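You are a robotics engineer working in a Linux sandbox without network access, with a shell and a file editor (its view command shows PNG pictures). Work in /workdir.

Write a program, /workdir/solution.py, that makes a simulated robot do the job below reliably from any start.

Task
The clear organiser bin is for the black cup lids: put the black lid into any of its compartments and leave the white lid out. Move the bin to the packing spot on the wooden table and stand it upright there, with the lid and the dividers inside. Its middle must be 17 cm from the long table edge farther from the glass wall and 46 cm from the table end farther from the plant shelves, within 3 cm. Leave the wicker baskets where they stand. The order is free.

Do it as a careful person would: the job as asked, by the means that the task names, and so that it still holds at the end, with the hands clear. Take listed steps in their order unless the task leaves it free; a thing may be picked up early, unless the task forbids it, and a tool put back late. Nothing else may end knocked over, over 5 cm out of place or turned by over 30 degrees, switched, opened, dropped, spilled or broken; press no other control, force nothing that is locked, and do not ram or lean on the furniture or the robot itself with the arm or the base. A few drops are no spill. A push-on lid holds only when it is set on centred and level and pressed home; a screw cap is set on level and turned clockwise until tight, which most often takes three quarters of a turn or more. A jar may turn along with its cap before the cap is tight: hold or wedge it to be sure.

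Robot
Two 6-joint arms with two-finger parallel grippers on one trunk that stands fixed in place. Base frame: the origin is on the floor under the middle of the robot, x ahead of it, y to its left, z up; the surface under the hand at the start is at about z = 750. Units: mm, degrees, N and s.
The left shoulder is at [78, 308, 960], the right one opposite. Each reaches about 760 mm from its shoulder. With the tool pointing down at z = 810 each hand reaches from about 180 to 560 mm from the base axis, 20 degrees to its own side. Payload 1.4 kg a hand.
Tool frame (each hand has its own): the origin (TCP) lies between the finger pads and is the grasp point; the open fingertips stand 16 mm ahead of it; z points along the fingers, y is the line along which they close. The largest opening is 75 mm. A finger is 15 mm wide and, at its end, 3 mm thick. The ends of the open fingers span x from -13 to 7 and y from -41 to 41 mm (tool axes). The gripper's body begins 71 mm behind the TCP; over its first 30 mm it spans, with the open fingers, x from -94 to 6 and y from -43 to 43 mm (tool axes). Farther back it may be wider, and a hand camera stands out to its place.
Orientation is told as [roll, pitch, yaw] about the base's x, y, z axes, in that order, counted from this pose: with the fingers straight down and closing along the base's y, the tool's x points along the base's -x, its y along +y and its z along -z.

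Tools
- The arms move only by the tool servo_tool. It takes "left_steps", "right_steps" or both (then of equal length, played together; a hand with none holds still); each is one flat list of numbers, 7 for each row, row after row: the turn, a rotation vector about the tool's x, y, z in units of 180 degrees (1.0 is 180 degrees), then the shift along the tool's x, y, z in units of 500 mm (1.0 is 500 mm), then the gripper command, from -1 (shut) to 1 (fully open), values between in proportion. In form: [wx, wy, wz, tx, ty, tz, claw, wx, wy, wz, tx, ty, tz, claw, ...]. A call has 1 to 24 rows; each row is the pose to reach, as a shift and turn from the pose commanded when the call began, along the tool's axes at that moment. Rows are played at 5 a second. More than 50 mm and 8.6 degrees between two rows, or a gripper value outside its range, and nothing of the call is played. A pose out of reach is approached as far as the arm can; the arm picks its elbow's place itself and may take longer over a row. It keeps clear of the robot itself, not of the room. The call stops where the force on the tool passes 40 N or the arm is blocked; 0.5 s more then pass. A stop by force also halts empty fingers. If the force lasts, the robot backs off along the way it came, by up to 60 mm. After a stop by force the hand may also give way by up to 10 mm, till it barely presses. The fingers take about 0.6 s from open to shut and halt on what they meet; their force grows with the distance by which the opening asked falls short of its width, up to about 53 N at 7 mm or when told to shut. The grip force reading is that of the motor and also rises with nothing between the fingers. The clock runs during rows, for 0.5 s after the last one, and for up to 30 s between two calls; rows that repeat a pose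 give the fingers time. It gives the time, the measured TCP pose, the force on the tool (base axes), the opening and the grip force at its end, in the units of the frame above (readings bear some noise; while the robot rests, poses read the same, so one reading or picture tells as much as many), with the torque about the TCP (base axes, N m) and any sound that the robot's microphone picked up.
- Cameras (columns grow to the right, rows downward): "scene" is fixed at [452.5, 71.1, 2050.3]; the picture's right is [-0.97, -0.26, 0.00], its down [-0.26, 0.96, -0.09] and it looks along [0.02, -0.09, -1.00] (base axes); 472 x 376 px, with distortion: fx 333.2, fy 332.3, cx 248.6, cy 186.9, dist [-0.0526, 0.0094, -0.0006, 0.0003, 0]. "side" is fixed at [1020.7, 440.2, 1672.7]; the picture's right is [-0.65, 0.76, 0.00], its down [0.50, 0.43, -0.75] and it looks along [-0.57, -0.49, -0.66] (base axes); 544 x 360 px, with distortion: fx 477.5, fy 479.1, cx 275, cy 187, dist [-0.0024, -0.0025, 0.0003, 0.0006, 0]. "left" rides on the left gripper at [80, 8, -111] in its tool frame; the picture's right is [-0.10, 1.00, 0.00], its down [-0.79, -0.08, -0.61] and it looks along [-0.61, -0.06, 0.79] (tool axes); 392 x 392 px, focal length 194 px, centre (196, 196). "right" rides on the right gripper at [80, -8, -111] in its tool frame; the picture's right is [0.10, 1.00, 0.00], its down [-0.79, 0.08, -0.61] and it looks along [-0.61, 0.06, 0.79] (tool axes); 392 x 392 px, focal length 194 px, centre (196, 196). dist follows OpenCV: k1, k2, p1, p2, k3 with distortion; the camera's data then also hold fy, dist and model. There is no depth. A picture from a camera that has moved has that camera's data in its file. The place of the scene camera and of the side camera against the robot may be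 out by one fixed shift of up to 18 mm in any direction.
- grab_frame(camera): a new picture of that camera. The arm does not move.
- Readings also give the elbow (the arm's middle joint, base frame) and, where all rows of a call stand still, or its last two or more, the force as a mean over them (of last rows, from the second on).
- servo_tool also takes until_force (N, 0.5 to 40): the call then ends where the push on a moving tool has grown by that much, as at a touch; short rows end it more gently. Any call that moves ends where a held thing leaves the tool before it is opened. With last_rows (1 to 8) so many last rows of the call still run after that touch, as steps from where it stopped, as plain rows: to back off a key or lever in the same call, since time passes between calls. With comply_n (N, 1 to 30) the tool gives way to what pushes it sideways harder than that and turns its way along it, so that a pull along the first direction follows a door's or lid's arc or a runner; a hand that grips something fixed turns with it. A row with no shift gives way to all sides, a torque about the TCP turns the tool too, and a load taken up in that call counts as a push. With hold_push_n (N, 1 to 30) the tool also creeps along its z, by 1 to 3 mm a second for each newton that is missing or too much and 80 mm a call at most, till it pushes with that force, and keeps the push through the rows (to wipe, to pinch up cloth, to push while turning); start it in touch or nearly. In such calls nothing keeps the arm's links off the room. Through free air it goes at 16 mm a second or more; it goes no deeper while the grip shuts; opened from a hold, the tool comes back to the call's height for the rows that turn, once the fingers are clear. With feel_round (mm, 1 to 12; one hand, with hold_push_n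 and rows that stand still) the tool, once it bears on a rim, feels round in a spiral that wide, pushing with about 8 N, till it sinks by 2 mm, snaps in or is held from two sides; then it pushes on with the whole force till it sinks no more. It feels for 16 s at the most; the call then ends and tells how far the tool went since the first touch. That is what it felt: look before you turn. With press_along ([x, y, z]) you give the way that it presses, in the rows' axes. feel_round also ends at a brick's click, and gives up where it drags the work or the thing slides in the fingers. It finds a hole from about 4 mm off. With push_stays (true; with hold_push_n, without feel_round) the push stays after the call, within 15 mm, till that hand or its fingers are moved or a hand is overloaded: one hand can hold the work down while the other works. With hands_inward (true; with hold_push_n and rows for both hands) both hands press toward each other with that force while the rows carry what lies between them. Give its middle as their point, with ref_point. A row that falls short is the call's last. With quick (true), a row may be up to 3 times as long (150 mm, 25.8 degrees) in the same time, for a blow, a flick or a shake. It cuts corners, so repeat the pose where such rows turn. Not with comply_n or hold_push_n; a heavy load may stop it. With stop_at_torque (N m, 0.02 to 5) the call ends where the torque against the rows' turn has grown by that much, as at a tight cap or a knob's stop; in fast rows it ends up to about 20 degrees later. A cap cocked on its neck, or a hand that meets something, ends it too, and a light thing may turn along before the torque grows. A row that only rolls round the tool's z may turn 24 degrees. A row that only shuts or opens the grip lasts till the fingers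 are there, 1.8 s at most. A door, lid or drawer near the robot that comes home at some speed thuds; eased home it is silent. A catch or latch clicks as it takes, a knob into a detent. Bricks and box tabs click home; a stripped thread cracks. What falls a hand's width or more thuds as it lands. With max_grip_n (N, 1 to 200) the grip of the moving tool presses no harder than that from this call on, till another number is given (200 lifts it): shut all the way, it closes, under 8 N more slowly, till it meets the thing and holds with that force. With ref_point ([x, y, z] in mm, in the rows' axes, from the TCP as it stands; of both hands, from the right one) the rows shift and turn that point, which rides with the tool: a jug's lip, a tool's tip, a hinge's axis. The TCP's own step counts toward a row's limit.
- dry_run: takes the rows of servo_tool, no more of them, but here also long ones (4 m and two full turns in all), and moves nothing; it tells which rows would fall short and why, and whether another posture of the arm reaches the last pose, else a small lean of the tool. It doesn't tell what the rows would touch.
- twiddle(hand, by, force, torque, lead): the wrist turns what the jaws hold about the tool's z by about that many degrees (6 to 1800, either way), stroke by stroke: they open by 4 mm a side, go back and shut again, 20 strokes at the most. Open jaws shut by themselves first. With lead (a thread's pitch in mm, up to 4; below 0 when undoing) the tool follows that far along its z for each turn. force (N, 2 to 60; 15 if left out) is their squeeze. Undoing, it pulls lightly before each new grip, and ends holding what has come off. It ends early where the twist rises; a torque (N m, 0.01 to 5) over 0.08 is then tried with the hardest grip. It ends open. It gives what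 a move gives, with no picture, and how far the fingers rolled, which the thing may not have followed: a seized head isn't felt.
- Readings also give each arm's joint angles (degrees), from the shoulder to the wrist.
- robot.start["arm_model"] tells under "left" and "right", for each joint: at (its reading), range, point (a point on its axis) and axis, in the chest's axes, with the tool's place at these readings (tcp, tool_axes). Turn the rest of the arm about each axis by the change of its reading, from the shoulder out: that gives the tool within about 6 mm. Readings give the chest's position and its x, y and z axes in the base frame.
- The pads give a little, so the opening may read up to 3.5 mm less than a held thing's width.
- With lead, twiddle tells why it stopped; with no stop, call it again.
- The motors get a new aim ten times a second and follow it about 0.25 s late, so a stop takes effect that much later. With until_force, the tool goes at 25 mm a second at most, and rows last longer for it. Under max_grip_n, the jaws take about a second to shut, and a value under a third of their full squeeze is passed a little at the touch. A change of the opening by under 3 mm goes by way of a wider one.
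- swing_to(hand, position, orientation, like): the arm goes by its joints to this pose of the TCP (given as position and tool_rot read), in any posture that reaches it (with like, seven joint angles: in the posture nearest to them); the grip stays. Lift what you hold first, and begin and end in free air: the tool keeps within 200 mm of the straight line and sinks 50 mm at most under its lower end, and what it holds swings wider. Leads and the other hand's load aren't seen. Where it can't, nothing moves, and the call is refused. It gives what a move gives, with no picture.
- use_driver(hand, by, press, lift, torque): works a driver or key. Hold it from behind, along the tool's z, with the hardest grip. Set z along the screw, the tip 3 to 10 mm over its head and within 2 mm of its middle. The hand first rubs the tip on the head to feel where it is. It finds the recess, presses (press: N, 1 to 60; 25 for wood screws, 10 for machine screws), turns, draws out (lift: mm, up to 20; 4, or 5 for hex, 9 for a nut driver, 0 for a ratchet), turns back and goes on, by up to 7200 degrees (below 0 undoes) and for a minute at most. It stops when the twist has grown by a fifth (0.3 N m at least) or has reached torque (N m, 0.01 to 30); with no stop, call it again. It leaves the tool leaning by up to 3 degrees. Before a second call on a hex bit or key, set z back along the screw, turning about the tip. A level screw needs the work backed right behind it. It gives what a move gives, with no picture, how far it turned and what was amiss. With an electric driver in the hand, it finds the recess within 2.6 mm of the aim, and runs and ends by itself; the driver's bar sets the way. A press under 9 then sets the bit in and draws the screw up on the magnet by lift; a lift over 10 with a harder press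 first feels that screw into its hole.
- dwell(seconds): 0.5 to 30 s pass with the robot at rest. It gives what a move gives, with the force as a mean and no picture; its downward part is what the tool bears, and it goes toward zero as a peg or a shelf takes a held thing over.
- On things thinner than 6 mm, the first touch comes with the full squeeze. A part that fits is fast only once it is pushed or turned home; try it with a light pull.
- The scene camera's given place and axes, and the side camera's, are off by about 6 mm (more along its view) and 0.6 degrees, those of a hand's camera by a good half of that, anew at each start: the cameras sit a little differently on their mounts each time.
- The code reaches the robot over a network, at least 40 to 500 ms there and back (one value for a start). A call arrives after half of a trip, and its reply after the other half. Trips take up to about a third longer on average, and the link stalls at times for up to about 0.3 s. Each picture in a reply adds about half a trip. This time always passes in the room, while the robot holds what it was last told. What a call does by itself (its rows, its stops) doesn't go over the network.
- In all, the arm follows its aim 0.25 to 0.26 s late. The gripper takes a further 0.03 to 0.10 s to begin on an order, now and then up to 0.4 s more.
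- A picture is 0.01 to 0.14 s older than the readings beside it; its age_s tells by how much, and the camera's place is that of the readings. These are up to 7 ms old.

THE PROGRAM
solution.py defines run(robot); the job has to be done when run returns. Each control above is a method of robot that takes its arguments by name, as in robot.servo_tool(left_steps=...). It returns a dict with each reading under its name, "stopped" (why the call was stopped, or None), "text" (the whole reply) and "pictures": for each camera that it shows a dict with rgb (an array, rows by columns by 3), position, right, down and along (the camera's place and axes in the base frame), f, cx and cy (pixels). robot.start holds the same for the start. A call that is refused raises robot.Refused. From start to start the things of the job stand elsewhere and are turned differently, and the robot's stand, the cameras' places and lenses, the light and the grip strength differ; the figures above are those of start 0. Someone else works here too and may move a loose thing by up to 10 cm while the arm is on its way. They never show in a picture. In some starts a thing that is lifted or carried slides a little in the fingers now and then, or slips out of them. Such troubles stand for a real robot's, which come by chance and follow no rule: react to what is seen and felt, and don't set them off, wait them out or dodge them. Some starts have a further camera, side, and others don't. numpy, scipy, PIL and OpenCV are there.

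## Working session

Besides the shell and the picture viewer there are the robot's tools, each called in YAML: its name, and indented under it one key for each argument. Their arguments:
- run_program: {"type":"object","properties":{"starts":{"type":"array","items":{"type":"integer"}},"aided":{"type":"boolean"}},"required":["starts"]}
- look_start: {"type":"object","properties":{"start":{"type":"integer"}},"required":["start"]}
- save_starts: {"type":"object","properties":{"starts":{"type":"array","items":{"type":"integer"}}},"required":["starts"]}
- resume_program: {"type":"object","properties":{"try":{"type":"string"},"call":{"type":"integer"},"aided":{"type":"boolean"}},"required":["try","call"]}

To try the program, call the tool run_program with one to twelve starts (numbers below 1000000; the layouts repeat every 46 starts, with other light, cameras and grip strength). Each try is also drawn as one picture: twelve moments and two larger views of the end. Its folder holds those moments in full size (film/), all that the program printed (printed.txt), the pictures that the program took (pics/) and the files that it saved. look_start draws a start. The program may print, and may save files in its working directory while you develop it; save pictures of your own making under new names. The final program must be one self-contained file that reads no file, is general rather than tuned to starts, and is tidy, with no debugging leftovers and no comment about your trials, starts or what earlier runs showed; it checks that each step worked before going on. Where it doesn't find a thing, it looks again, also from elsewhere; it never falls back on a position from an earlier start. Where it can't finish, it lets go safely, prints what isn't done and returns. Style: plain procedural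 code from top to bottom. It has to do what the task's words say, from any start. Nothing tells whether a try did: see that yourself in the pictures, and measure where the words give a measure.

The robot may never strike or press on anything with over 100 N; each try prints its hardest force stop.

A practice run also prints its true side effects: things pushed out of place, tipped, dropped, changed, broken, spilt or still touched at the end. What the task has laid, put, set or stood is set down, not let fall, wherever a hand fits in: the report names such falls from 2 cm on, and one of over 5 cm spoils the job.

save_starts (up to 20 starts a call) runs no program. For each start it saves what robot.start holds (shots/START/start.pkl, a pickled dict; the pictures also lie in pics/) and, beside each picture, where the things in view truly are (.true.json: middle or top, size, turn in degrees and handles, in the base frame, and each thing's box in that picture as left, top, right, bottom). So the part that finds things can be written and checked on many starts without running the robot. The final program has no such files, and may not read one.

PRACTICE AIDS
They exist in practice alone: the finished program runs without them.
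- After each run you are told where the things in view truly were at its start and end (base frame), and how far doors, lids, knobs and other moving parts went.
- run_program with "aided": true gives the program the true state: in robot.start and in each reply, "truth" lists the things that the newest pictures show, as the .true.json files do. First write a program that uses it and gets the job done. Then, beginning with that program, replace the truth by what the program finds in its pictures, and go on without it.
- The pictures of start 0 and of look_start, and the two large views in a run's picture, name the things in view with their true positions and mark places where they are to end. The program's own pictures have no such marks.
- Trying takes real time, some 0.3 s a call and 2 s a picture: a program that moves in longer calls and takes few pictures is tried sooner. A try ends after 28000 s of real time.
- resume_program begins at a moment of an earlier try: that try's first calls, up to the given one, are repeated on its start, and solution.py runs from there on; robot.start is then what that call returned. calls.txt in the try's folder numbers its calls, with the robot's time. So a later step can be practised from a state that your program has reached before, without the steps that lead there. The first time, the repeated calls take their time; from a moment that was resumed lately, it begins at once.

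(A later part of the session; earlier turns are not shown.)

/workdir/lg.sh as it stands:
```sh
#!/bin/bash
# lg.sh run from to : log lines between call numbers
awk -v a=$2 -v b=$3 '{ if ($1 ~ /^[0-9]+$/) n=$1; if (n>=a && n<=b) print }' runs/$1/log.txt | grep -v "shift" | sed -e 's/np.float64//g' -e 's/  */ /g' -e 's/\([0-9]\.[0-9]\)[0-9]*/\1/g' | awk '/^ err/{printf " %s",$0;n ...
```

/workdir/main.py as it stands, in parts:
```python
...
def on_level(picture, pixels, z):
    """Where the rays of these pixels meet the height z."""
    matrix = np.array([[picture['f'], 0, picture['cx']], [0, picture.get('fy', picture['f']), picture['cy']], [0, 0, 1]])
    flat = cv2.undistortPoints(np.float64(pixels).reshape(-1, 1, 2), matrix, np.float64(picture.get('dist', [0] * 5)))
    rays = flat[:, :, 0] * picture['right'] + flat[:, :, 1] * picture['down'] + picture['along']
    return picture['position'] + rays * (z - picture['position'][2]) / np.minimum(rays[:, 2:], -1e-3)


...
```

```bash
cd /workdir && ls runs | tail -30; ls runs/021_start9 | head -80; cat runs/021_start9/printed.txt; ./lg.sh 021_start9 0 400 | cut -c1-190 | sed -n 1,140p
```

```text
010_start3
010_start9
011_start3
012_start3
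013_start12
014_start0
014_start1
014_start12
014_start29
014_start3
014_start9
015_start29
016_start0
016_start1
016_start12
016_start29
016_start3
016_start32
016_start6
016_start9
017_start12
018_start6
019_start6
020_start0
021_start0
021_start12
021_start29
021_start32
021_start6
021_start9
calls.txt
film
film.png
g005_scene.pkl
g010_scene.pkl
g011_scene.pkl
g014_right.pkl
g016_right.pkl
g019_scene.pkl
g022_scene.pkl
g025_scene.pkl
g033_scene.pkl
g036_left.pkl
g039_left.pkl
g041_left.pkl
g043_left.pkl
g045_left.pkl
g047_left.pkl
g052_left.pkl
g055_left.pkl
g057_left.pkl
g059_left.pkl
g061_left.pkl
g069_scene.pkl
g072_left.pkl
g075_left.pkl
g077_left.pkl
g079_left.pkl
g081_left.pkl
g083_left.pkl
g088_scene.pkl
g091_left.pkl
g094_left.pkl
g096_left.pkl
g098_left.pkl
g100_left.pkl
g102_left.pkl
g104_left.pkl
g109_left.pkl
g112_left.pkl
g114_left.pkl
g116_left.pkl
g118_left.pkl
g120_left.pkl
g122_left.pkl
g127_left.pkl
g130_left.pkl
g132_left.pkl
g134_left.pkl
g136_left.pkl
g138_left.pkl
g143_left.pkl
g146_left.pkl
g148_left.pkl
g150_left.pkl
g152_left.pkl
g154_left.pkl
g161_scene.pkl
g164_left.pkl
g167_left.pkl
g169_left.pkl
g171_left.pkl
g173_left.pkl
g175_left.pkl
g180_left.pkl
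g183_left.pkl
g185_left.pkl
g187_left.pkl
g189_left.pkl
g191_left.pkl
g193_left.pkl
g198_left.pkl
g201_left.pkl
g203_left.pkl
g205_left.pkl
g207_left.pkl
g209_left.pkl
g211_left.pkl
g216_left.pkl
g219_left.pkl
Setback: the left hand stopped: stopped in row 5 (left hand): the held thing left the tool; the commanded pose is now the measured one
Setback: the lid is not where it was
Setback: the lid does not come to the edge
Setback: the lid does not come to the edge
Setback: the lid does not come to the edge
Setback: the lid is not in the fingers
Setback: the lid is not where it was
Setback: the lid does not come to the edge
Setback: the lid is not in the fingers
Setback: the lid is not where it was
Not done: the black lid is not in the bin

 TRUE black [212.0, 594.0, 863.0] yaw -45.0 tilt 0 [853.0, 872.0]
 TRUE clear organiser bin [587.0, 8.0, 838.0] yaw -45.0 tilt 0 [750.0, 926.0]
 TRUE large basket lid [212.0, 707.0, 849.0] yaw -45.0 tilt 0 [845.0, 853.0]
 2 2s move left 5 p [396.6, 300.1, 997.0] F [-0.9, 0.0, -1.7] open 74.9 0.1 q [ 0 25 70 86 90 0]   err [ 0. 0.2 -3. ] [ 0. 0.4 -0. ]
 4 4s move right 5 p [395.7, -299.4, 999.0] F [-5.2, -0.1, -4.0] open 74.9 0.1 q [ 0 25 70 86 90 0]   err [-1.7 0.2 -1. ] [ 0.1 0.2 -0. ]
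 5 find_near_edge ((45.8), (212.7))
 6 9s swing left 18 p [-92.1, 559.5, 1018.0] F [-2.8, 5.6, 4.0] open 74.9 0.1 q [-120 3 92 70 90 0]   err [ 1.6 1.8 -2. ] [-0.3 -0.1 -0.2]
 7 swing_to left [-0.3 0.5 -2.1]
 8 12s swing right 6 p [322.8, -446.8, 1020.3] F [4.1, -2.0, 2.6] open 74.9 0.0 q [-29 3 92 71 90 0]   err [ 0.7 -0.7 0.3] [0.1 0.3 0. ]
 9 swing_to right [ 0.1 -0.7 -0.4]
 TRUE large lidded basket [212.0, 707.0, 797.0] yaw -45.0 tilt 0 [750.0, 845.0]
 10 fit_bin [563.9 17.2 761.8 -0. 0. 45.9]
 10 find_near_edge ((46.0), (211.4))
 10 find_right_end -587.9
 10 survey [ 570.3 -255.5 750. 0. 0. 46.1]
 11 fit_bin [563.6 17.2 751.1 -0. 0. 45.9]
 11 clear_of_robot [356.8 186. 750. 0. 0. 20.1]
 11 clear_of_robot [356.8 186. 750. 0. 0. 20.1]
 13 25s swing right 23 p [477.0, -72.5, 985.8] F [-5.4, -3.0, -1.7] open 60.3 0.1 q [ 33 30 67 68 87 -103]   err [-1.7 -2.3 4.6] [ 0.1 -0.2 -0.2]
 14 fit_bin [585. 24.2 753.3 0.5 0.1 47.7]
 15 28s move right 3 p [501.0, -65.3, 883.9] F [-5.2, -2.4, 0.3] open 60.3 0.0 q [ 32 47 61 67 88 -105]   err [-2.1 2. 1.4] [ 0.2 -0.4 0.1]
 16 fit_bin [586.1 19.9 752.9 0.8 -0.1 47.2]
 16 clear_of_robot [356.8 186. 750. 0. 0. 31.1]
 17 30s move right 6 p [508.8, -67.2, 830.4] F [2.5, 1.0, 9.1] open 60.1 0.1 q [ 32 49 69 55 88 -106]   err [ 5.6 3.3 18.9] [ 1. -1.2 0.1]
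 18 32s set_fingers right 4 p [502.9, -72.2, 817.3] F [-5.3, -2.5, 2.4] open 2.7 54.2 q [ 31 50 71 54 88 -106] 
 TRUE clear organiser bin [590.0, 10.0, 838.0] yaw -45.0 tilt 0 [750.0, 926.0]
 19 fit_bin [565.9 20. 750. -0. 0. 45.8]
 21 37s slide_bin right 20 p [277.7, 103.4, 820.8] F [-0.3, -9.0, 1.2] open 2.7 54.2 q [ 67 50 70 56 93 -54] 
 TRUE clear organiser bin [389.0, 155.0, 838.0] yaw -61.0 tilt 0 [750.0, 926.0]
 22 fit_bin [362.7 163. 750.2 -0. 0. 29.8]
 24 39s slide_bin right 2 p [268.5, 126.2, 821.4] F [-1.9, -11.6, 0.3] open 2.7 53.9 q [ 69 55 60 61 93 -52] 
 TRUE clear organiser bin [380.0, 177.0, 838.0] yaw -62.0 tilt 0 [750.0, 926.0]
 25 fit_bin [353.9 184.7 750.5 -0. 0. 29.1]
 26 41s let_go_of_bin right 2 p [269.1, 125.8, 822.0] F [2.7, 7.6, 1.4] open 2.7 54.0 q [ 69 55 60 61 93 -52] 
 27 43s set_fingers right 4 p [267.1, 125.1, 821.7] F [0.8, 2.3, 0.7] open 39.5 0.1 q [ 69 55 60 62 93 -52] 
 28 44s move right 4 p [260.1, 122.5, 877.9] F [-1.9, -7.0, -3.1] open 39.5 0.0 q [ 70 52 52 72 93 -51]   err [-2.8 -0.4 -3.6] [-0.5 0.2 0.1]
 30 47s move right 5 p [256.4, 122.3, 1000.7] F [4.1, 10.6, 4.7] open 39.5 0.1 q [ 71 43 40 84 94 -50]   err [-3.7 -0.2 0.7] [0. 0.1 0.1]
 31 52s swing right 21 p [323.7, -449.6, 1018.9] F [4.0, -3.5, 3.1] open 75.0 0.0 q [-29 3 92 70 90 -1]   err [ 1.6 -3.5 -1.1] [-0.2 0.4 0.4]
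 32 swing_to right [-0.3 -1.7 -0.9]
 TRUE clear organiser bin [384.0, 179.0, 838.0] yaw -62.0 tilt 0 [750.0, 926.0]
 33 fit_bin [357.3 186.7 751. -0. 0.1 28.4]
 33 find_lid [180.7 597.1 853. 0. 0. 46.1]
 35 61s swing left 21 p [148.5, 523.3, 991.8] F [0.6, 0.7, 0.6] open 74.9 0.0 q [-54 -34 133 52 96 -79]   err [ 0.3 -0.7 0.2] [-0.2 -0.1 0.2]
 36 find_lid [214.6 597.8 840. 0. 0. 46.1]
 36 fit_lid [212.6 594.8 845.2 -0.8 1. 46.1]
 36 find_cover_edge ((28.0), (48.0))
 38 64s swing left 5 p [228.3, 610.6, 917.2] F [-0.2, -2.2, 1.2] open 0.1 41.9 q [-56 -8 137 18 86 -97]   err [ 1.8 -2.3 5.4] [0.5 0. 0. ]
 39 fit_lid [212.1 593.7 848.7 -0.6 2.1 48.1]
 40 67s move left 5 p [244.1, 629.9, 886.0] F [-3.3, -4.9, 0.0] open 0.1 41.5 q [-56 2 135 10 87 -97]   err [ 0.5 -0.7 0.7] [ 0. 0.1 -0.1]
 41 fit_lid [213.8 593.4 850.2 -0.6 2. 48.1]
 42 69s move left 3 p [244.5, 629.2, 871.6] F [0.7, -0.4, 2.4] open 0.1 41.3 q [-56 4 137 6 87 -97]   err [-0.2 -1. 0.8] [-0.2 -0. -0.1]
 43 fit_lid [213.2 593.7 850.7 -0.6 2. 48.1]
 44 71s move left 3 p [236.3, 622.8, 872.5] F [5.0, 4.4, -1.1] open 0.1 41.2 q [-56 2 139 6 87 -97]   err [0.1 1. 0.8] [ 0.3 -0.1 0.1]
 TRUE black [208.0, 590.0, 863.0] yaw -44.0 tilt 0 [853.0, 872.0]
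 45 fit_lid [208. 590.7 850.6 -0.6 2.1 48.1]
 46 72s move left 2 p [231.4, 619.5, 873.6] F [3.1, 3.7, 0.5] open 0.1 41.4 q [-57 0 141 6 86 -98]   err [0.5 1. 2. ] [ 0.5 -0.1 -0.2]
 TRUE black [204.0, 587.0, 863.0] yaw -45.0 tilt 0 [853.0, 872.0]
 47 fit_lid [204.4 587.8 850.2 -0.6 2.2 48.1]
 48 74s move left 2 p [232.5, 621.8, 871.1] F [0.9, -0.2, -0.3] open 0.1 41.5 q [-57 1 140 6 86 -98]   err [-0.9 -0.5 0.3] [-0.2 0.1 0.2]
 49 76s move left 5 p [233.5, 618.6, 914.3] F [-1.2, -0.6, -3.8] open 0.1 41.7 q [-56 -5 134 18 87 -97]   err [ 0.4 -2. -1.6] [-0.2 0.1 -0.1]
 51 78s swing left 5 p [156.2, 532.1, 986.7] F [0.8, -0.6, -3.2] open 74.8 0.1 q [ -61 -33 133 52 85 -102]   err [-0.1 2.3 -4.6] [-0.1 0.3 0.3]
 52 find_lid [206.3 589.1 840. 0. 0. 46.1]
 52 fit_lid [204.5 587.1 845.9 -1.5 1. 46.1]
 52 find_cover_edge ((18.0), (48.0))
 53 choose_grip namespace(azimuth=30, pitch=35, inset=(29.0))
 54 82s swing left 8 p [182.5, 536.8, 950.1] F [0.9, 2.3, 2.2] open 74.8 0.1 q [-35 -32 155 14 123 -62]   err [2.1 0.5 3.1] [-0.1 0.2 -0.5]
 55 fit_lid [205.2 590.4 847.6 -1.7 0.8 48.1]
 56 84s move left 3 p [180.1, 538.1, 894.5] F [1.4, -1.4, 2.6] open 74.8 0.0 q [-36 -22 165 -7 123 -62]   err [-0.9 -1.6 0.7] [ 0.2 0.4 -0.2]
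 57 fit_lid [203.1 589.9 850.7 -1.2 0.1 48.1]
 58 86s move left 4 p [183.5, 564.7, 878.1] F [0.8, -3.0, 0.6] open 74.8 0.0 q [-42 -11 165 -21 119 -66]   err [-0.5 -0.2 -0.5] [-0. 0.3 0.1]
 59 fit_lid [204.5 591. 849.9 -0.5 -0.1 48.1]
 60 88s move left 5 p [187.2, 576.7, 869.4] F [-1.5, -1.6, 4.1] open 74.8 0.1 q [-44 -5 164 -28 118 -68]   err [-0.6 -0.9 -0.3] [-0.2 0.3 0.2]
 61 fit_lid [204.9 590.5 850.1 -0.4 -0.3 48.1]
 62 92s pinch_lid left 10 p [188.7, 582.3, 904.0] F [-0.1, -1.4, -2.1] open 28.3 0.0 q [-44 -14 160 -15 117 -68] 
 63 94s set_fingers left 4 p [190.0, 585.4, 908.1] F [1.3, 0.3, -0.4] open 17.6 30.9 q [-45 -14 159 -16 117 -69] 
 64 96s move left 5 p [190.5, 585.9, 957.4] F [0.8, -0.5, 0.5] open 0.0 41.7 q [-45 -24 151 1 116 -69] stopped in row 5 (left hand): the held thing left the tool; the commanded pose is now t
Setback: the left hand stopped: stopped in row 5 (left hand): the held thing left the tool; the commanded pose is now the measured one
 66 97s move left 2 p [190.4, 584.5, 997.8] F [0.5, 0.1, -1.6] open 0.0 41.7 q [-45 -28 144 13 116 -69]   err [-0.1 -1.4 -2.2] [ 0. 0.1 -0.1]
 67 103s swing left 21 p [-93.9, 556.6, 1020.4] F [3.6, -3.5, -3.7] open 75.0 0.2 q [-121 2 93 70 90 0]   err [-0.2 -1.1 0.4] [ 0.1 0.4 -0.2]
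 68 swing_to left [-0.2 -1.1 0.5]
 TRUE black [209.0, 620.0, 863.0] yaw -1.0 tilt 180 [853.0, 872.0]
 69 fit_bin [357.3 186.7 750.9 -0. 0.1 28.5]
 69 find_lid [174.4 631. 853. 0. 0. 46.1]
 71 112s swing left 21 p [141.2, 557.6, 991.3] F [1.3, 2.4, 2.3] open 75.0 0.0 q [-62 -28 130 48 92 -86]   err [-0.7 -0.2 -0.3] [-0.2 -0.2 0.3]
 72 find_lid [208.5 620.3 855. 0. 0. 46.1]
 72 fit_lid [217.2 624.5 850.2 -0.9 1.9 46.1]
 72 find_cover_edge ((56.0), (47.0))
 74 116s swing left 5 p [230.6, 641.5, 917.7] F [-3.7, -2.9, -0.5] open 10.0 0.0 q [ -60 -2 130 19 84 -101]   err [-1.8 -1. 1.1] [ 0.3 -0.1 0.3]
 75 fit_lid [210.9 619.4 866.8 -1. 2.6 47.1]
 76 118s move left 4 p [242.7, 654.5, 903.0] F [-2.7, -2.7, 0.0] open 0.0 30.5 q [ -59 4 128 16 85 -101]   err [-0.6 -1.5 0.2] [-0.2 0. -0.2]
 77 fit_lid [211.4 618.2 866. -0.8 2.7 47.1]
 78 120s move left 3 p [242.5, 654.4, 887.1] F [-0.6, 0.8, 2.4] open 0.0 30.8 q [ -59 6 130 12 85 -100]   err [-0.6 -0.1 0.9] [-0. 0.1 0. ]
 79 fit_lid [210.9 619.2 867.5 -0.5 2.9 47.1]
 80 122s move left 5 p [226.6, 637.1, 888.2] F [1.8, 2.4, -1.0] open 0.0 30.1 q [ -59 1 135 11 85 -101]   err [ 0.9 0. -0.6] [ 0.1 -0.2 0.1]
 TRUE black [203.0, 617.0, 863.0] yaw -4.0 tilt 180 [853.0, 872.0]
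 81 fit_lid [203.8 617.4 868.1 -0.4 3. 47.1]
 82 125s move left 5 p [205.8, 621.1, 890.0] F [2.8, 3.2, -0.5] open 0.0 30.4 q [ -62 -5 140 12 84 -103]   err [-0. -0.4 -0.1] [0. 0.1 0.2]
 83 fit_lid [203.5 618. 868.7 -0.5 3.2 47.1]
Setback: the lid is not where it was
 85 127s move left 5 p [207.6, 622.1, 997.8] F [1.2, -2.1, -2.5] open 0.0 30.3 q [ -61 -12 120 40 84 -103]   err [ 1.8 1. -2.2] [-0.3 0.1 0.1]
 86 134s swing left 23 p [-90.8, 558.0, 1019.0] F [1.5, -2.0, -2.0] open 75.0 0.0 q [-120 2 93 70 90 0]   err [ 2.9 0.3 -1. ] [ 0.3 -0.1 -0.7]
 87 swing_to left [ 2.2 0.1 -0.1]
 88 fit_bin [357.3 186.7 750.9 -0. 0.1 28.5]
 88 find_lid [171.6 628.1 853. 0. 0. 46.1]
 90 142s swing left 21 p [138.6, 554.3, 994.9] F [-0.1, 1.7, 1.4] open 75.0 0.1 q [-62 -29 130 49 92 -86]   err [-0.6 -0.7 3.3] [-0. -0.3 0.2]
 91 find_lid [208.5 620.3 855. 0. 0. 46.1]
 91 fit_lid [209.2 620.2 853.6 -1. 2.8 46.1]
 91 find_cover_edge ((50.0), (47.0))
 93 146s swing left 5 p [224.8, 636.5, 919.7] F [0.9, 1.4, 0.2] open 19.9 0.0 q [ -60 -3 131 20 84 -101]   err [-0.7 -1.8 -0. ] [-0. -0.1 0.2]
 94 fit_lid [204.9 616.6 866.9 -0.7 3.9 47.1]
 95 148s move left 4 p [237.1, 651.6, 901.0] F [-2.8, -4.3, 0.8] open 0.0 30.8 q [ -59 4 129 16 85 -102]   err [-1.1 -1.5 -1.4] [-0.2 -0.1 -0.2]
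 96 fit_lid [205.3 615.7 865.6 -0.4 4. 47.1]
 97 150s move left 3 p [237.6, 651.6, 884.1] F [0.3, -0.3, 2.4] open 0.0 31.0 q [ -59 6 131 12 86 -101]   err [ 0.1 -0.3 -1.2] [-0.2 -0. -0. ]
 98 fit_lid [204.8 616.4 866.7 -0.2 4.1 47.1]
 99 152s move left 5 p [219.4, 634.1, 886.8] F [2.0, 2.8, -0.7] open 0.0 30.9 q [ -60 0 136 12 86 -102]   err [-0.7 -0.1 -0.9] [-0.2 0.1 0. ]
 TRUE black [190.0, 607.0, 863.0] yaw -6.0 tilt 180 [853.0, 872.0]
 100 fit_lid [190.4 607.8 868.1 -0.1 4.2 47.1]
101 154s move left 3 p [204.3, 625.2, 887.9] F [2.3, 2.0, -1.6] open 0.0 30.9 q [ -62 -3 139 13 85 -104]   err [-1.1 -0. -1.2] [-0.2 0.2 0.2]
 102 fit_lid [190.1 607.8 868. -0. 4.3 47.1]
103 156s move left 3 p [193.3, 614.5, 890.4] F [2.3, 2.9, -1.5] open 0.0 30.8 q [ -63 -7 142 13 84 -105]   err [-0.8 1.1 0.5] [ 0. -0. 0.2]
 104 fit_lid [190.2 608. 867.5 -0.1 4.3 47.1]
105 159s move left 8 p [220.5, 640.9, 887.2] F [-4.3, -3.8, 0.7] open 0.0 31.3 q [ -60 2 134 13 85 -103]   err [-0. -1. -0.2] [-0.5 0. -0.2]
106 161s move left 5 p [220.8, 638.0, 929.6] F [-1.9, -1.9, -4.3] open 0.0 31.2 q [ -60 -4 129 23 86 -102]   err [-1.1 -1.8 -2.8] [-0.2 0.1 0. ]
108 163s swing left 5 p [144.9, 546.5, 1005.9] F [1.7, -1.1, -3.2] open 75.0 0.0 q [ -65 -30 127 57 85 -107]   err [-1.5 -3.2 -4.1] [-0.2 0.5 0.2]
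 109 find_lid [191.8 608.7 855. 0. 0. 46.1]
 109 fit_lid [192.3 607.4 858.1 -0.6 1.9 46.1]
 109 find_cover_edge ((29.0), (48.0))
111 167s swing left 5 p [207.8, 627.2, 929.3] F [0.2, 0.8, 3.4] open 30.2 0.1 q [ -62 -8 134 22 84 -102]   err [0.5 1.8 4.7] [0.6 0. 0.1]
 112 fit_lid [192.2 606. 866.3 -0.5 3.5 48.1]
113 170s move left 5 p [225.2, 641.1, 901.9] F [-3.0, -3.9, -0.6] open 0.0 31.2 q [ -60 0 132 16 86 -101]   err [ 0.6 -1.8 -0.3] [-0.1 -0.1 0.1]
 114 fit_lid [191.8 607. 867.2 -0.2 3.5 48.1]
115 172s move left 3 p [222.1, 644.7, 888.3] F [-0.6, -3.3, 0.2] open 0.0 31.5 q [ -60 2 134 12 85 -102]   err [-1.1 1.1 1.1] [ 0. -0.1 -0. ]
 116 fit_lid [191.2 606.9 867.6 -0. 3.6 48.1]
117 174s move left 3 p [214.0, 635.9, 887.5] F [2.0, 3.9, -0.9] open 0.0 31.2 q [ -61 0 137 11 86 -102]   err [-0.7 1.3 -0.7] [0.1 0.1 0.1]
 118 fit_lid [190. 607.3 868.3 0.1 3.7 48.1]
119 175s move left 3 p [205.2, 625.6, 887.1] F [1.0, -0.5, -1.0] open 0.0 31.5 q [ -61 -3 140 12 85 -103]   err [-1.1 -1.3 -2.3] [-0.2 0.3 0.1]
 120 fit_lid [189.9 607.7 867.6 0.1 3.8 48.1]
121 177s move left 2 p [198.7, 619.7, 888.5] F [2.3, 3.3, -1.0] open 0.0 31.1 q [ -62 -5 141 12 85 -103]   err [ 0.3 1.3 -0.7] [0.2 0.1 0.1]
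 122 fit_lid [190. 607.4 867.2 0.1 4. 48.1]
```

```bash
cd /workdir && grep -l "left the tool" runs/*/log.txt runs/*/printed.txt 2>/dev/null; for r in runs/0{10,13,14,15,16,17,18,19,20,21}_*; do echo "== $r"; cut -c1-150 $r/printed.txt | head -5; done; cat runs/021_start9/calls.txt | sed -n 58,70p | cut -c1-250
```

```text
runs/021_start9/log.txt
runs/005_start0/printed.txt
runs/007_start24/printed.txt
runs/021_start9/printed.txt
== runs/010_start12
Setback: the lid is not where it was
The lid does not overhang.
== runs/010_start29
Setback: the left hand does not see the black lid
Setback: the left hand does not see the black lid
Setback: the left hand does not see the black lid
Setback: the left hand does not see the black lid
Setback: the left hand does not see the black lid
== runs/010_start3
Setback: the lid is not where it was
The lid does not overhang.
== runs/010_start9
Setback: the lid is not in the fingers
The lid does not overhang.
== runs/013_start12
== runs/014_start0
Done: the bin stands on its spot with the black lid in it.
== runs/014_start1
Setback: the black lid is not in view
Setback: the black lid is not in view
Setback: the black lid is not in view
Setback: the black lid is not in view
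Setback: the black lid is not in view
== runs/014_start12
Setback: the lid is not where it was
Setback: the black lid is not in view
Setback: the black lid is not in view
Setback: the black lid is not in view
Setback: the black lid is not in view
== runs/014_start29
Setback: the lid is not where it was
Setback: the lid is not where it was
Setback: the left hand cannot reach behind the lid
Setback: the lid is not where it was
Setback: the lid is not where it was
== runs/014_start3
Setback: the black lid is not in view
Setback: the black lid is not in view
Setback: the black lid is not in view
Setback: the black lid is not in view
Setback: the black lid is not in view
== runs/014_start9
Setback: the black lid is not in view
Setback: the black lid is not in view
Setback: the black lid is not in view
Setback: the black lid is not in view
Setback: the black lid is not in view
== runs/015_start29
== runs/016_start0
Done: the bin stands on its spot with the black lid in it.
== runs/016_start1
Done: the bin stands on its spot with the black lid in it.
== runs/016_start12
Setback: the left hand does not see the bin
Setback: the left hand does not see the bin
Done: the bin stands on its spot with the black lid in it.
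== runs/016_start29
Setback: the left hand stopped: out of reach
Setback: the left hand stopped: out of reach
Setback: the left hand stopped: out of reach
Setback: the left hand stopped: out of reach
Setback: the left hand stopped: out of reach
== runs/016_start3
Done: the bin stands on its spot with the black lid in it.
== runs/016_start32
Setback: the left hand stopped: out of reach
Setback: the left hand stopped: out of reach
Setback: the left hand stopped: out of reach
Setback: the left hand stopped: out of reach
Setback: the left hand stopped: out of reach
== runs/016_start6
Setback: the lid is not where it was
Setback: the lid is not where it was
Setback: the lid is not where it was
Setback: the bin is not where it was
Setback: it found no way there; nothing moved
== runs/016_start9
Done: the bin stands on its spot with the black lid in it.
== runs/017_start12
== runs/018_start6
== runs/019_start6
Traceback (most recent call last):
== runs/020_start0
== runs/021_start0
Setback: the lid is not where it was
Done: the bin stands on its spot with the black lid in it.
== runs/021_start12
Done: the bin stands on its spot with the black lid in it.
== runs/021_start29
Setback: the left hand stopped: out of reach
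Done: the bin stands on its spot with the black lid in it.
== runs/021_start32
Done: the bin stands on its spot with the black lid in it.
== runs/021_start6
Setback: the lid does not come to the edge
Done: the bin stands on its spot with the black lid in it.
== runs/021_start9
Setback: the left hand stopped: stopped in row 5 (left hand): the held thing left the tool; the commanded pose is now the measured one
Setback: the lid is not where it was
Setback: the lid does not come to the edge
Setback: the lid does not come to the edge
Setback: the lid does not come to the edge
58 86.1 s servo_tool
59 86.3 s grab_frame
60 88.3 s servo_tool
61 88.5 s grab_frame
62 91.7 s servo_tool
63 93.7 s servo_tool
64 95.9 s servo_tool
65 96.2 s dry_run
66 97.3 s servo_tool
67 102.6 s servo_tool
68 103.5 s swing_to
69 103.8 s grab_frame
70 106.3 s dry_run
```

```bash
cd /workdir && cat showg.py sets.py util.py resume.py; python showg.py 1.3 3 '021_start9/g061*left' '021_start9/g072*left' '021_start9/g075*left' '021_start9/g079*left' '021_start9/g069*scene' '021_start9/g083*left'
```

```text
import sys,glob
from util import *
sc=float(sys.argv[1]); n=int(sys.argv[2]); ims=[]
for pat in sys.argv[3:]:
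    for f in sorted(glob.glob('runs/'+pat+'.pkl')):
        im=pickle.load(open(f,'rb'))['pic']['rgb']; im=np.uint8(255*(im/255.)**0.8)
        im=cv2.resize(im,None,fx=sc,fy=sc,interpolation=cv2.INTER_CUBIC)
        cv2.putText(im,f[5:-4],(5,18),0,0.5,(255,255,0),1); ims.append(im)
mont(ims,n,'v/a.png'); print(len(ims))
import glob,pickle,re,os,numpy as np
def vec(s):
    s=s.strip()
    if s.startswith('None'): return None
    return np.array([float(x) for x in s.strip('[]').split()])
def items(name, runs='0*'):
    out=[]
    for d in sorted(glob.glob('runs/'+runs)):
        if not os.path.exists(d+'/log.txt'): continue
        seen={}
        for l in open(d+'/log.txt'):
            m=re.match(r'\s+(\d+) '+name+r' (None|\[[^\]]*\])',l)
            if m: seen[int(m.group(1))]=vec(m.group(2))
        for n,v in seen.items():
            for cam in ('left','right','scene'):
                f='%s/g%03d_%s.pkl'%(d,n,cam)
                if os.path.exists(f): out.append((f,cam,v))
    return out
def true_bin(g):
    t=g['truth'].get('clear organiser bin')
    return None if t is None else np.r_[t['centre'][:2],750,0,0,t['yaw']+90]
def true_lid(g):
    t=g['truth'].get('black')
    return None if t is None else np.r_[t['centre'][:2],t['centre'][2]-10,0,0,0]
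import json,pickle,os,cv2,numpy as np
def load(s):
    st=pickle.load(open(f'shots/{s}/start.pkl','rb'))
    T=[]
    for c in st['pictures']:
        T+=json.load(open(f'shots/{s}/pics/000_{c}.true.json'))['things']
    return st,T
def get(T,name,black=True):
    for t in T:
        if t['name']==name:
            if name=='cup lid' and (t['centre'][2]>800)!=black: continue
            return t
def project(p,P):
    d=np.asarray(P,float)-p['position']
    z=d@p['along']; z=np.where(z>1,z,np.nan)
    x=d@p['right']/z; y=d@p['down']/z
    if 'dist' in p:
        k1,k2,p1,p2,k3=p['dist']; r2=x*x+y*y
        g=1+k1*r2+k2*r2**2+k3*r2**3
        x,y=x*g+2*p1*x*y+p2*(r2+2*x*x), y*g+p1*(r2+2*y*y)+2*p2*x*y
    return np.stack([p['cx']+p['f']*x,p['cy']+p.get('fy',p['f'])*y],-1)
def tframe(T):
    b=get(T,'cup lid'); a=np.radians(b['yaw']+90)
    ex=np.array([np.cos(a),np.sin(a),0]); ey=np.array([-np.sin(a),np.cos(a),0])
    o=np.array([*b['centre'][:2],0])-340*ex-880*ey
    return o,ex,ey
def ortho(p,o,ex,ey,z,xr,yr,res):
    xs=np.arange(xr[1],xr[0],-res); ys=np.arange(yr[1],yr[0],-res)
    P=o+xs[:,None,None]*ex+ys[None,:,None]*ey+np.array([0,0,z])
    uv=np.nan_to_num(project(p,P),nan=-9).astype(np.float32)
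    return cv2.remap(p['rgb'],uv[...,0],uv[...,1],cv2.INTER_CUBIC)
def mont(ims,n,fn):
    H=max(i.shape[0] for i in ims);W=max(i.shape[1] for i in ims)
    ims=[cv2.copyMakeBorder(i,0,H-i.shape[0],0,W-i.shape[1],0) for i in ims]
    while len(ims)%n: ims.append(np.zeros_like(ims[0]))
    cv2.imwrite(fn,np.vstack([np.hstack(ims[i:i+n]) for i in range(0,len(ims),n)])[...,::-1])

def resumed(robot, start, table=None):
    spy = Spy(robot); st = pickle.load(open('/workdir/shots/%d/start.pkl' % start, 'rb')); spy.start = st
    bot = connect(spy); calibrate_on_fingers(bot, st['pictures']['left'])
    bot.reading = robot.dwell(seconds=0.5)
    for h in SIDES: bot.aim[h] = tool_pose(bot, h); bot.opening[h] = FULL_OPENING if bot.reading[h + '_opening'] > 70 else bot.reading[h + '_opening']
    return bot
def resync(bot, hand, pose):
    like = np.insert(solve_arm(bot, hand, pose)[0], 2, 0)
    bot.reading = bot.robot.swing_to(hand=hand, position=pose[0].tolist(), orientation=Rotation.from_matrix(pose[1] @ TOOL_DOWN).as_euler('xyz', degrees=True).tolist(), like=like.tolist())
    bot.aim[hand] = pose; D.n += 1
    p = tool_pose(bot, hand); dprint('resync err', p[0] - pose[0], turn_vector(p[1] @ pose[1].T), bot.reading['text'][:300])
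6
```

View /workdir/v/a.png

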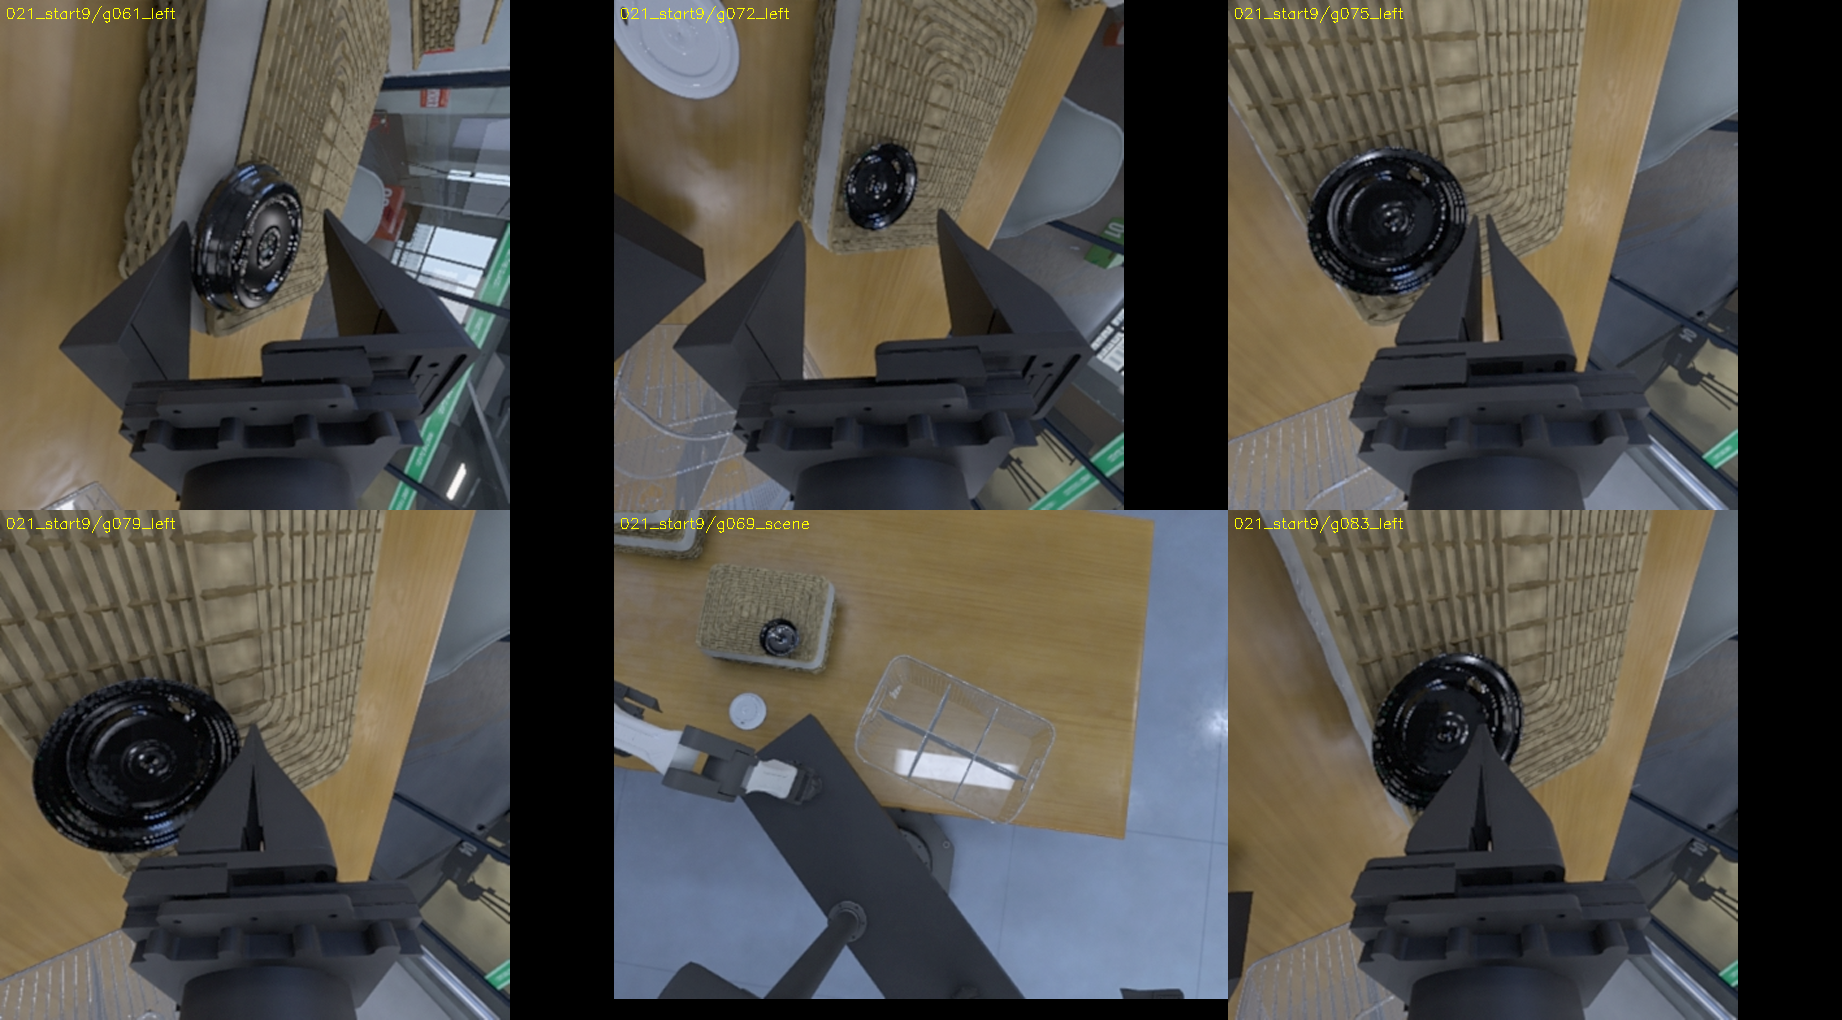

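```bash
cd /workdir && for r in runs/0{14,16,21}_*; do echo "== $r"; grep -A14 "pinch_lid left" $r/log.txt | grep -E "set_fingers|move left|swing left|lid_in_hand" | head -6 | sed -e 's/np.float64//g' -e 's/  */ /g' | awk '{print}' | cut -c1-150; done 2>/dev/null | grep -v "^--"
```

```text
== runs/014_start0
 50 83s set_fingers left 4 p [489.7, 271.5, 893.1] F [-0.1, -1.1, -0.3] open 17.6 29.1 q [ 16 21 149 -59 106 -85] 
 51 84s move left 4 p [488.8, 270.6, 931.4] F [-1.4, 0.8, -3.4] open 17.5 29.0 q [ 16 10 148 -47 106 -85] 
 53 86s move left 4 p [487.2, 270.1, 1016.9] F [3.1, 1.3, -3.0] open 17.5 28.0 q [ 16 -6 138 -21 106 -85] 
 54 90s swing left 11 p [296.8, -34.7, 1045.9] F [-2.0, 10.0, -5.8] open 17.5 28.8 q [ 68 28 60 78 117 -28] 
 56 92s move left 5 p [288.1, -22.2, 943.0] F [1.5, -4.1, 0.6] open 17.5 28.3 q [ 68 23 90 53 115 -28] 
== runs/014_start1
== runs/014_start12
 59 94s set_fingers left 4 p [494.1, 297.6, 885.9] F [0.4, -0.8, -0.2] open 17.2 27.5 q [ 9 21 150 -59 98 -88] 
 60 96s move left 4 p [494.1, 297.5, 925.8] F [0.9, 0.7, -4.2] open 13.1 25.9 q [ 9 10 148 -46 98 -88] 
 62 98s move left 4 p [492.7, 297.8, 1019.2] F [-0.1, 0.0, -4.4] open 13.1 25.6 q [ 9 -7 138 -18 98 -88] 
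 63 101s swing left 13 p [267.6, -46.2, 1050.0] F [-2.2, 9.0, -5.7] open 13.3 27.8 q [ 72 21 69 72 114 -37] 
 65 103s move left 5 p [288.3, -45.2, 945.5] F [-0.6, -1.1, 2.4] open 13.3 27.2 q [ 69 23 90 50 111 -41] 
== runs/014_start29
== runs/014_start3
 53 80s set_fingers left 4 p [591.0, 169.8, 886.2] F [0.6, -1.8, -1.8] open 18.0 26.0 q [ 26 39 113 -37 118 -76] 
 54 81s move left 4 p [590.1, 169.6, 921.3] F [0.4, -0.5, -2.5] open 17.8 28.9 q [ 26 33 111 -30 118 -76] 
 56 83s move left 4 p [589.2, 170.8, 1012.0] F [-0.9, 0.1, -3.3] open 17.9 28.8 q [ 26 23 104 -11 118 -76] 
 57 86s swing left 11 p [369.2, -116.2, 1045.2] F [-0.6, 2.9, -1.1] open 17.9 29.4 q [ 63 44 34 75 106 -60] 
 59 88s move left 5 p [385.0, -107.5, 941.6] F [2.2, -5.3, 2.8] open 17.9 29.4 q [ 60 39 66 49 103 -59] 
== runs/014_start9
 50 82s set_fingers left 4 p [191.8, 587.1, 907.3] F [0.2, -1.4, 0.9] open 18.1 31.5 q [-44 -13 158 -16 118 -68] 
 51 84s move left 4 p [192.1, 586.4, 944.8] F [-0.2, 0.7, -3.1] open 18.0 30.8 q [-44 -20 152 -2 118 -68] 
 53 86s move left 3 p [190.7, 585.0, 1017.7] F [0.6, -0.6, -2.6] open 18.0 30.0 q [-44 -27 139 19 118 -68] 
 54 89s swing left 12 p [223.8, 280.6, 1044.8] F [0.1, 3.3, -3.6] open 12.6 31.2 q [ 41 -29 116 81 118 -23] 
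 56 91s move left 5 p [249.8, 276.8, 947.1] F [-2.8, 0.2, -1.2] open 11.7 24.4 q [ 36 -24 136 56 116 -28] 
== runs/016_start0
 64 91s set_fingers left 4 p [486.1, 271.5, 892.8] F [-0.7, -0.5, -1.9] open 18.3 30.5 q [ 15 20 150 -60 104 -85] 
 65 93s move left 5 p [485.4, 271.2, 940.7] F [0.5, 0.1, -4.1] open 18.0 28.7 q [ 15 7 148 -45 104 -85] 
 67 94s move left 4 p [484.5, 271.4, 1019.3] F [-0.2, 0.8, -4.4] open 18.0 28.1 q [ 15 -7 139 -21 104 -85] 
 69 98s swing left 11 p [299.3, -35.1, 1017.1] F [-2.4, 10.1, -4.3] open 18.0 28.8 q [ 70 24 74 66 123 -27] 
 71 100s move left 4 p [288.9, -26.0, 921.3] F [0.9, -4.9, 0.4] open 18.0 28.2 q [ 70 23 97 44 120 -27] 
== runs/016_start1
 64 78s set_fingers left 4 p [256.0, 501.3, 900.6] F [-0.9, -0.7, 0.3] open 17.9 26.4 q [-12 -2 158 -18 147 -47] 
 65 80s move left 5 p [255.3, 500.3, 950.5] F [-1.7, 1.1, -3.8] open 17.8 27.9 q [-12 -14 152 0 147 -46] 
 67 81s move left 3 p [255.6, 500.5, 1020.4] F [-3.4, 0.4, -3.5] open 17.8 27.3 q [-12 -23 140 21 147 -47] 
 69 85s swing left 12 p [325.1, 130.5, 1018.4] F [-3.0, 6.7, -3.7] open 17.8 27.5 q [ 50 18 82 82 126 4] 
 71 86s move left 4 p [322.8, 148.7, 922.8] F [1.3, -4.1, 1.0] open 17.8 28.2 q [ 49 17 106 58 126 2] 
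== runs/016_start12
 61 77s set_fingers left 4 p [496.5, 218.6, 884.7] F [0.4, -0.6, -1.2] open 17.9 26.7 q [ 24 25 143 -55 113 -82] 
 62 79s move left 5 p [495.9, 218.8, 933.3] F [0.2, -0.3, -3.1] open 17.6 25.6 q [ 24 13 141 -41 113 -82] 
 64 80s move left 4 p [497.6, 217.9, 1017.7] F [-2.2, 0.6, -3.5] open 17.6 26.2 q [ 24 0 132 -18 113 -82] 
 66 83s swing left 11 p [266.6, -57.3, 1022.6] F [-0.7, 8.9, -3.6] open 12.9 27.6 q [ 75 30 64 75 124 -19] 
 68 89s swing left 24 p [193.8, 580.5, 1016.6] F [2.8, 3.8, 3.1] open 12.0 27.0 q [-63 5 90 70 93 -1] 
 69 90s swing left 2 p [136.9, 591.3, 1018.9] F [2.2, 5.8, 4.3] open 12.0 27.9 q [-75 3 92 70 90 0] 
== runs/016_start29
 67 89s set_fingers left 4 p [144.5, 548.0, 913.6] F [-0.9, -0.4, 1.8] open 18.3 29.7 q [-40 -25 163 -2 129 -58] 
 68 91s move left 5 p [144.5, 547.3, 962.0] F [0.4, 1.1, -5.0] open 18.0 29.2 q [-40 -34 154 15 129 -58] 
 70 92s move left 3 p [144.3, 546.4, 1019.3] F [-0.6, 0.5, -3.1] open 18.0 29.2 q [-40 -36 142 30 129 -58] 
 74 97s swing left 14 p [309.8, 133.8, 1017.3] F [-1.5, 5.4, -3.8] open 18.0 29.2 q [ 55 0 104 63 124 -23] 
== runs/016_start3
 67 86s set_fingers left 4 p [589.6, 172.3, 887.5] F [-0.1, -0.4, -2.0] open 17.8 30.0 q [ 26 38 114 -38 116 -76] 
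 68 88s move left 5 p [588.1, 172.2, 932.4] F [-0.7, 1.3, -2.4] open 17.8 30.7 q [ 26 31 112 -29 116 -76] 
 70 89s move left 4 p [587.0, 172.7, 1012.2] F [3.0, -1.1, -3.2] open 17.8 30.0 q [ 26 22 105 -12 116 -76] 
 72 93s swing left 11 p [360.8, -124.1, 1017.9] F [2.2, -6.2, 3.5] open 17.7 29.8 q [ 66 47 38 70 117 -44] 
 74 94s move left 4 p [379.7, -115.3, 921.4] F [1.4, -5.7, 2.0] open 17.7 29.8 q [ 63 45 64 48 115 -44] 
== runs/016_start32
 62 82s set_fingers left 4 p [233.5, 478.5, 911.8] F [-1.1, 0.9, 1.5] open 18.2 27.7 q [-13 -28 163 4 130 -56] 
 63 83s move left 5 p [232.7, 478.7, 961.1] F [0.8, -0.3, -3.6] open 17.1 26.8 q [-13 -36 154 21 130 -56] 
 65 85s move left 3 p [231.8, 478.4, 1020.3] F [-0.2, -0.6, -1.9] open 17.1 26.6 q [-13 -38 141 36 130 -56] 
 67 88s swing left 13 p [300.4, 100.6, 1016.8] F [-2.6, 6.3, -3.7] open 17.1 27.5 q [ 58 14 88 77 126 -2] 
 69 90s move left 4 p [306.9, 121.7, 928.1] F [-0.5, -2.1, -0.2] open 17.1 27.4 q [ 56 13 110 53 127 -6] 
== runs/016_start6
103 167s set_fingers left 4 p [216.8, 540.8, 907.5] F [-1.0, 0.7, -0.8] open 17.5 26.9 q [-27 -10 168 -36 136 -58] 
104 169s move left 5 p [216.1, 540.4, 956.7] F [1.2, 0.6, -2.6] open 17.9 26.2 q [-27 -25 161 -13 136 -57] 
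106 171s move left 3 p [215.5, 539.3, 1018.2] F [0.0, 0.6, -2.1] open 17.9 25.9 q [-26 -33 149 7 136 -57] 
108 174s swing left 12 p [285.2, 177.4, 1014.9] F [-2.5, 5.9, -3.4] open 17.8 27.3 q [ 50 4 100 78 126 4] 
110 177s move left 5 p [284.7, 167.9, 937.6] F [-4.7, 1.9, 8.0] open 17.1 26.6 q [ 52 5 116 58 128 8] 
== runs/016_start9
 64 90s set_fingers left 4 p [192.3, 589.0, 907.1] F [0.6, 0.0, -1.6] open 17.3 28.7 q [-44 -11 157 -14 119 -69] 
 65 92s move left 5 p [192.1, 589.8, 955.8] F [0.1, -0.4, -2.9] open 16.0 29.8 q [-44 -20 149 2 119 -69] 
 67 94s move left 3 p [191.0, 589.4, 1019.1] F [0.2, -1.6, -1.6] open 13.2 32.0 q [-44 -26 138 19 119 -69] 
== runs/021_start0
 76 120s set_fingers left 4 p [487.0, 342.2, 893.1] F [-1.0, -0.4, -1.7] open 17.9 29.8 q [ 0 20 153 -64 89 -91] 
 77 121s move left 5 p [486.5, 341.7, 941.2] F [1.3, 0.2, -5.5] open 17.9 29.5 q [ 0 6 150 -46 89 -91] 
 79 123s move left 4 p [486.3, 341.3, 1017.9] F [-2.7, 0.7, -2.6] open 17.9 29.5 q [ 0 -9 142 -23 89 -91] 
 80 lid_in_hand namespace(sag=(0.0), offset=1, depth=(9.0), width=17.9)
 82 127s swing left 13 p [300.7, -33.6, 1020.1] F [-1.1, 8.4, -3.8] open 18.0 28.9 q [ 69 18 83 57 119 -40] 
 83 lid_in_hand namespace(sag=(0.0), offset=1, depth=(9.0), width=18.0)
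== runs/021_start12
 63 84s set_fingers left 4 p [493.8, 222.8, 885.1] F [-1.2, -0.1, 0.0] open 17.6 25.9 q [ 24 24 144 -56 113 -82] 
 64 86s move left 5 p [494.3, 223.5, 933.3] F [2.6, -1.1, -4.4] open 17.2 26.6 q [ 24 13 142 -42 113 -82] 
 66 87s move left 4 p [495.3, 222.6, 1018.2] F [0.3, 0.8, -3.4] open 17.2 26.8 q [ 24 -1 133 -19 113 -83] 
 67 lid_in_hand namespace(sag=(3.8950037789468426), offset=-3, depth=(10.005338719103129), width=17.2)
 71 91s swing left 12 p [257.8, -57.5, 1025.5] F [-1.1, 9.9, -4.5] open 17.3 26.3 q [ 76 31 63 77 126 -15] 
== runs/021_start29
 66 93s set_fingers left 4 p [144.6, 548.4, 912.4] F [1.9, 0.5, -1.8] open 18.1 29.7 q [-40 -24 163 -3 130 -57] 
 67 95s move left 5 p [144.6, 547.3, 960.7] F [-3.2, 0.4, -4.3] open 17.9 29.4 q [-40 -33 154 14 130 -57] 
 69 96s move left 3 p [146.2, 547.7, 1018.2] F [-1.8, 0.6, -3.7] open 17.9 28.9 q [-40 -36 142 29 130 -57] 
 70 lid_in_hand namespace(sag=(0.0), offset=-25, depth=(9.0), width=17.9)
 72 100s swing left 12 p [262.5, 278.0, 1018.7] F [0.8, -1.2, 1.3] open 17.9 29.0 q [ 38 -33 128 62 119 -42] 
 73 lid_in_hand namespace(sag=(0.0), offset=-24, depth=(9.0), width=17.9)
== runs/021_start32
 64 86s set_fingers left 4 p [230.9, 477.3, 910.7] F [-1.5, 0.1, -0.2] open 17.7 28.4 q [-12 -30 166 1 131 -56] 
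 65 87s move left 5 p [230.2, 477.6, 961.0] F [0.1, -1.4, -2.3] open 18.1 26.6 q [-13 -38 156 18 131 -56] 
 67 89s move left 3 p [229.2, 476.6, 1021.0] F [-0.1, -0.3, -1.7] open 16.4 26.8 q [-12 -41 144 33 131 -56] 
 68 lid_in_hand namespace(sag=(8.416022670909877), offset=-9, depth=(11.166123134271302), width=16.4)
 70 93s swing left 12 p [292.4, 109.0, 1022.3] F [-2.0, 7.1, -2.6] open 16.4 26.5 q [ 60 15 87 82 130 6] 
 71 lid_in_hand namespace(sag=(8.416022670909877), offset=-8, depth=(11.166123134271302), width=16.4)
== runs/021_start6
114 170s set_fingers left 4 p [211.1, 543.8, 909.8] F [-2.0, -0.7, 1.2] open 18.3 26.7 q [-29 -12 169 -36 133 -60] 
115 172s move left 5 p [210.7, 542.4, 958.9] F [0.3, 1.9, -4.0] open 18.3 26.1 q [-28 -28 162 -13 134 -60] 
117 174s move left 3 p [210.1, 542.8, 1019.2] F [0.8, -1.1, -3.0] open 18.3 26.2 q [-28 -35 151 6 134 -60] 
 118 lid_in_hand namespace(sag=(0.0), offset=-18, depth=(9.0), width=18.3)
120 178s swing left 12 p [275.2, 196.5, 1018.8] F [-2.0, 4.6, -2.2] open 18.3 26.2 q [ 51 -7 110 72 126 -8] 
 121 lid_in_hand namespace(sag=(0.0), offset=-17, depth=(9.0), width=18.3)
== runs/021_start9
 63 94s set_fingers left 4 p [190.0, 585.4, 908.1] F [1.3, 0.3, -0.4] open 17.6 30.9 q [-45 -14 159 -16 117 -69] 
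 64 96s move left 5 p [190.5, 585.9, 957.4] F [0.8, -0.5, 0.5] open 0.0 41.7 q [-45 -24 151 1 116 -69] stopped in row 5 (left hand): the held thing le
 66 97s move left 2 p [190.4, 584.5, 997.8] F [0.5, 0.1, -1.6] open 0.0 41.7 q [-45 -28 144 13 116 -69] 
 67 103s swing left 21 p [-93.9, 556.6, 1020.4] F [3.6, -3.5, -3.7] open 75.0 0.2 q [-121 2 93 70 90 0] 
 71 112s swing left 21 p [141.2, 557.6, 991.3] F [1.3, 2.4, 2.3] open 75.0 0.0 q [-62 -28 130 48 92 -86] 
387 506s set_fingers left 4 p [191.2, 598.3, 911.8] F [-0.9, -2.1, -0.7] open 0.6 0.1 q [ -64 -21 158 -5 80 -103] 
```

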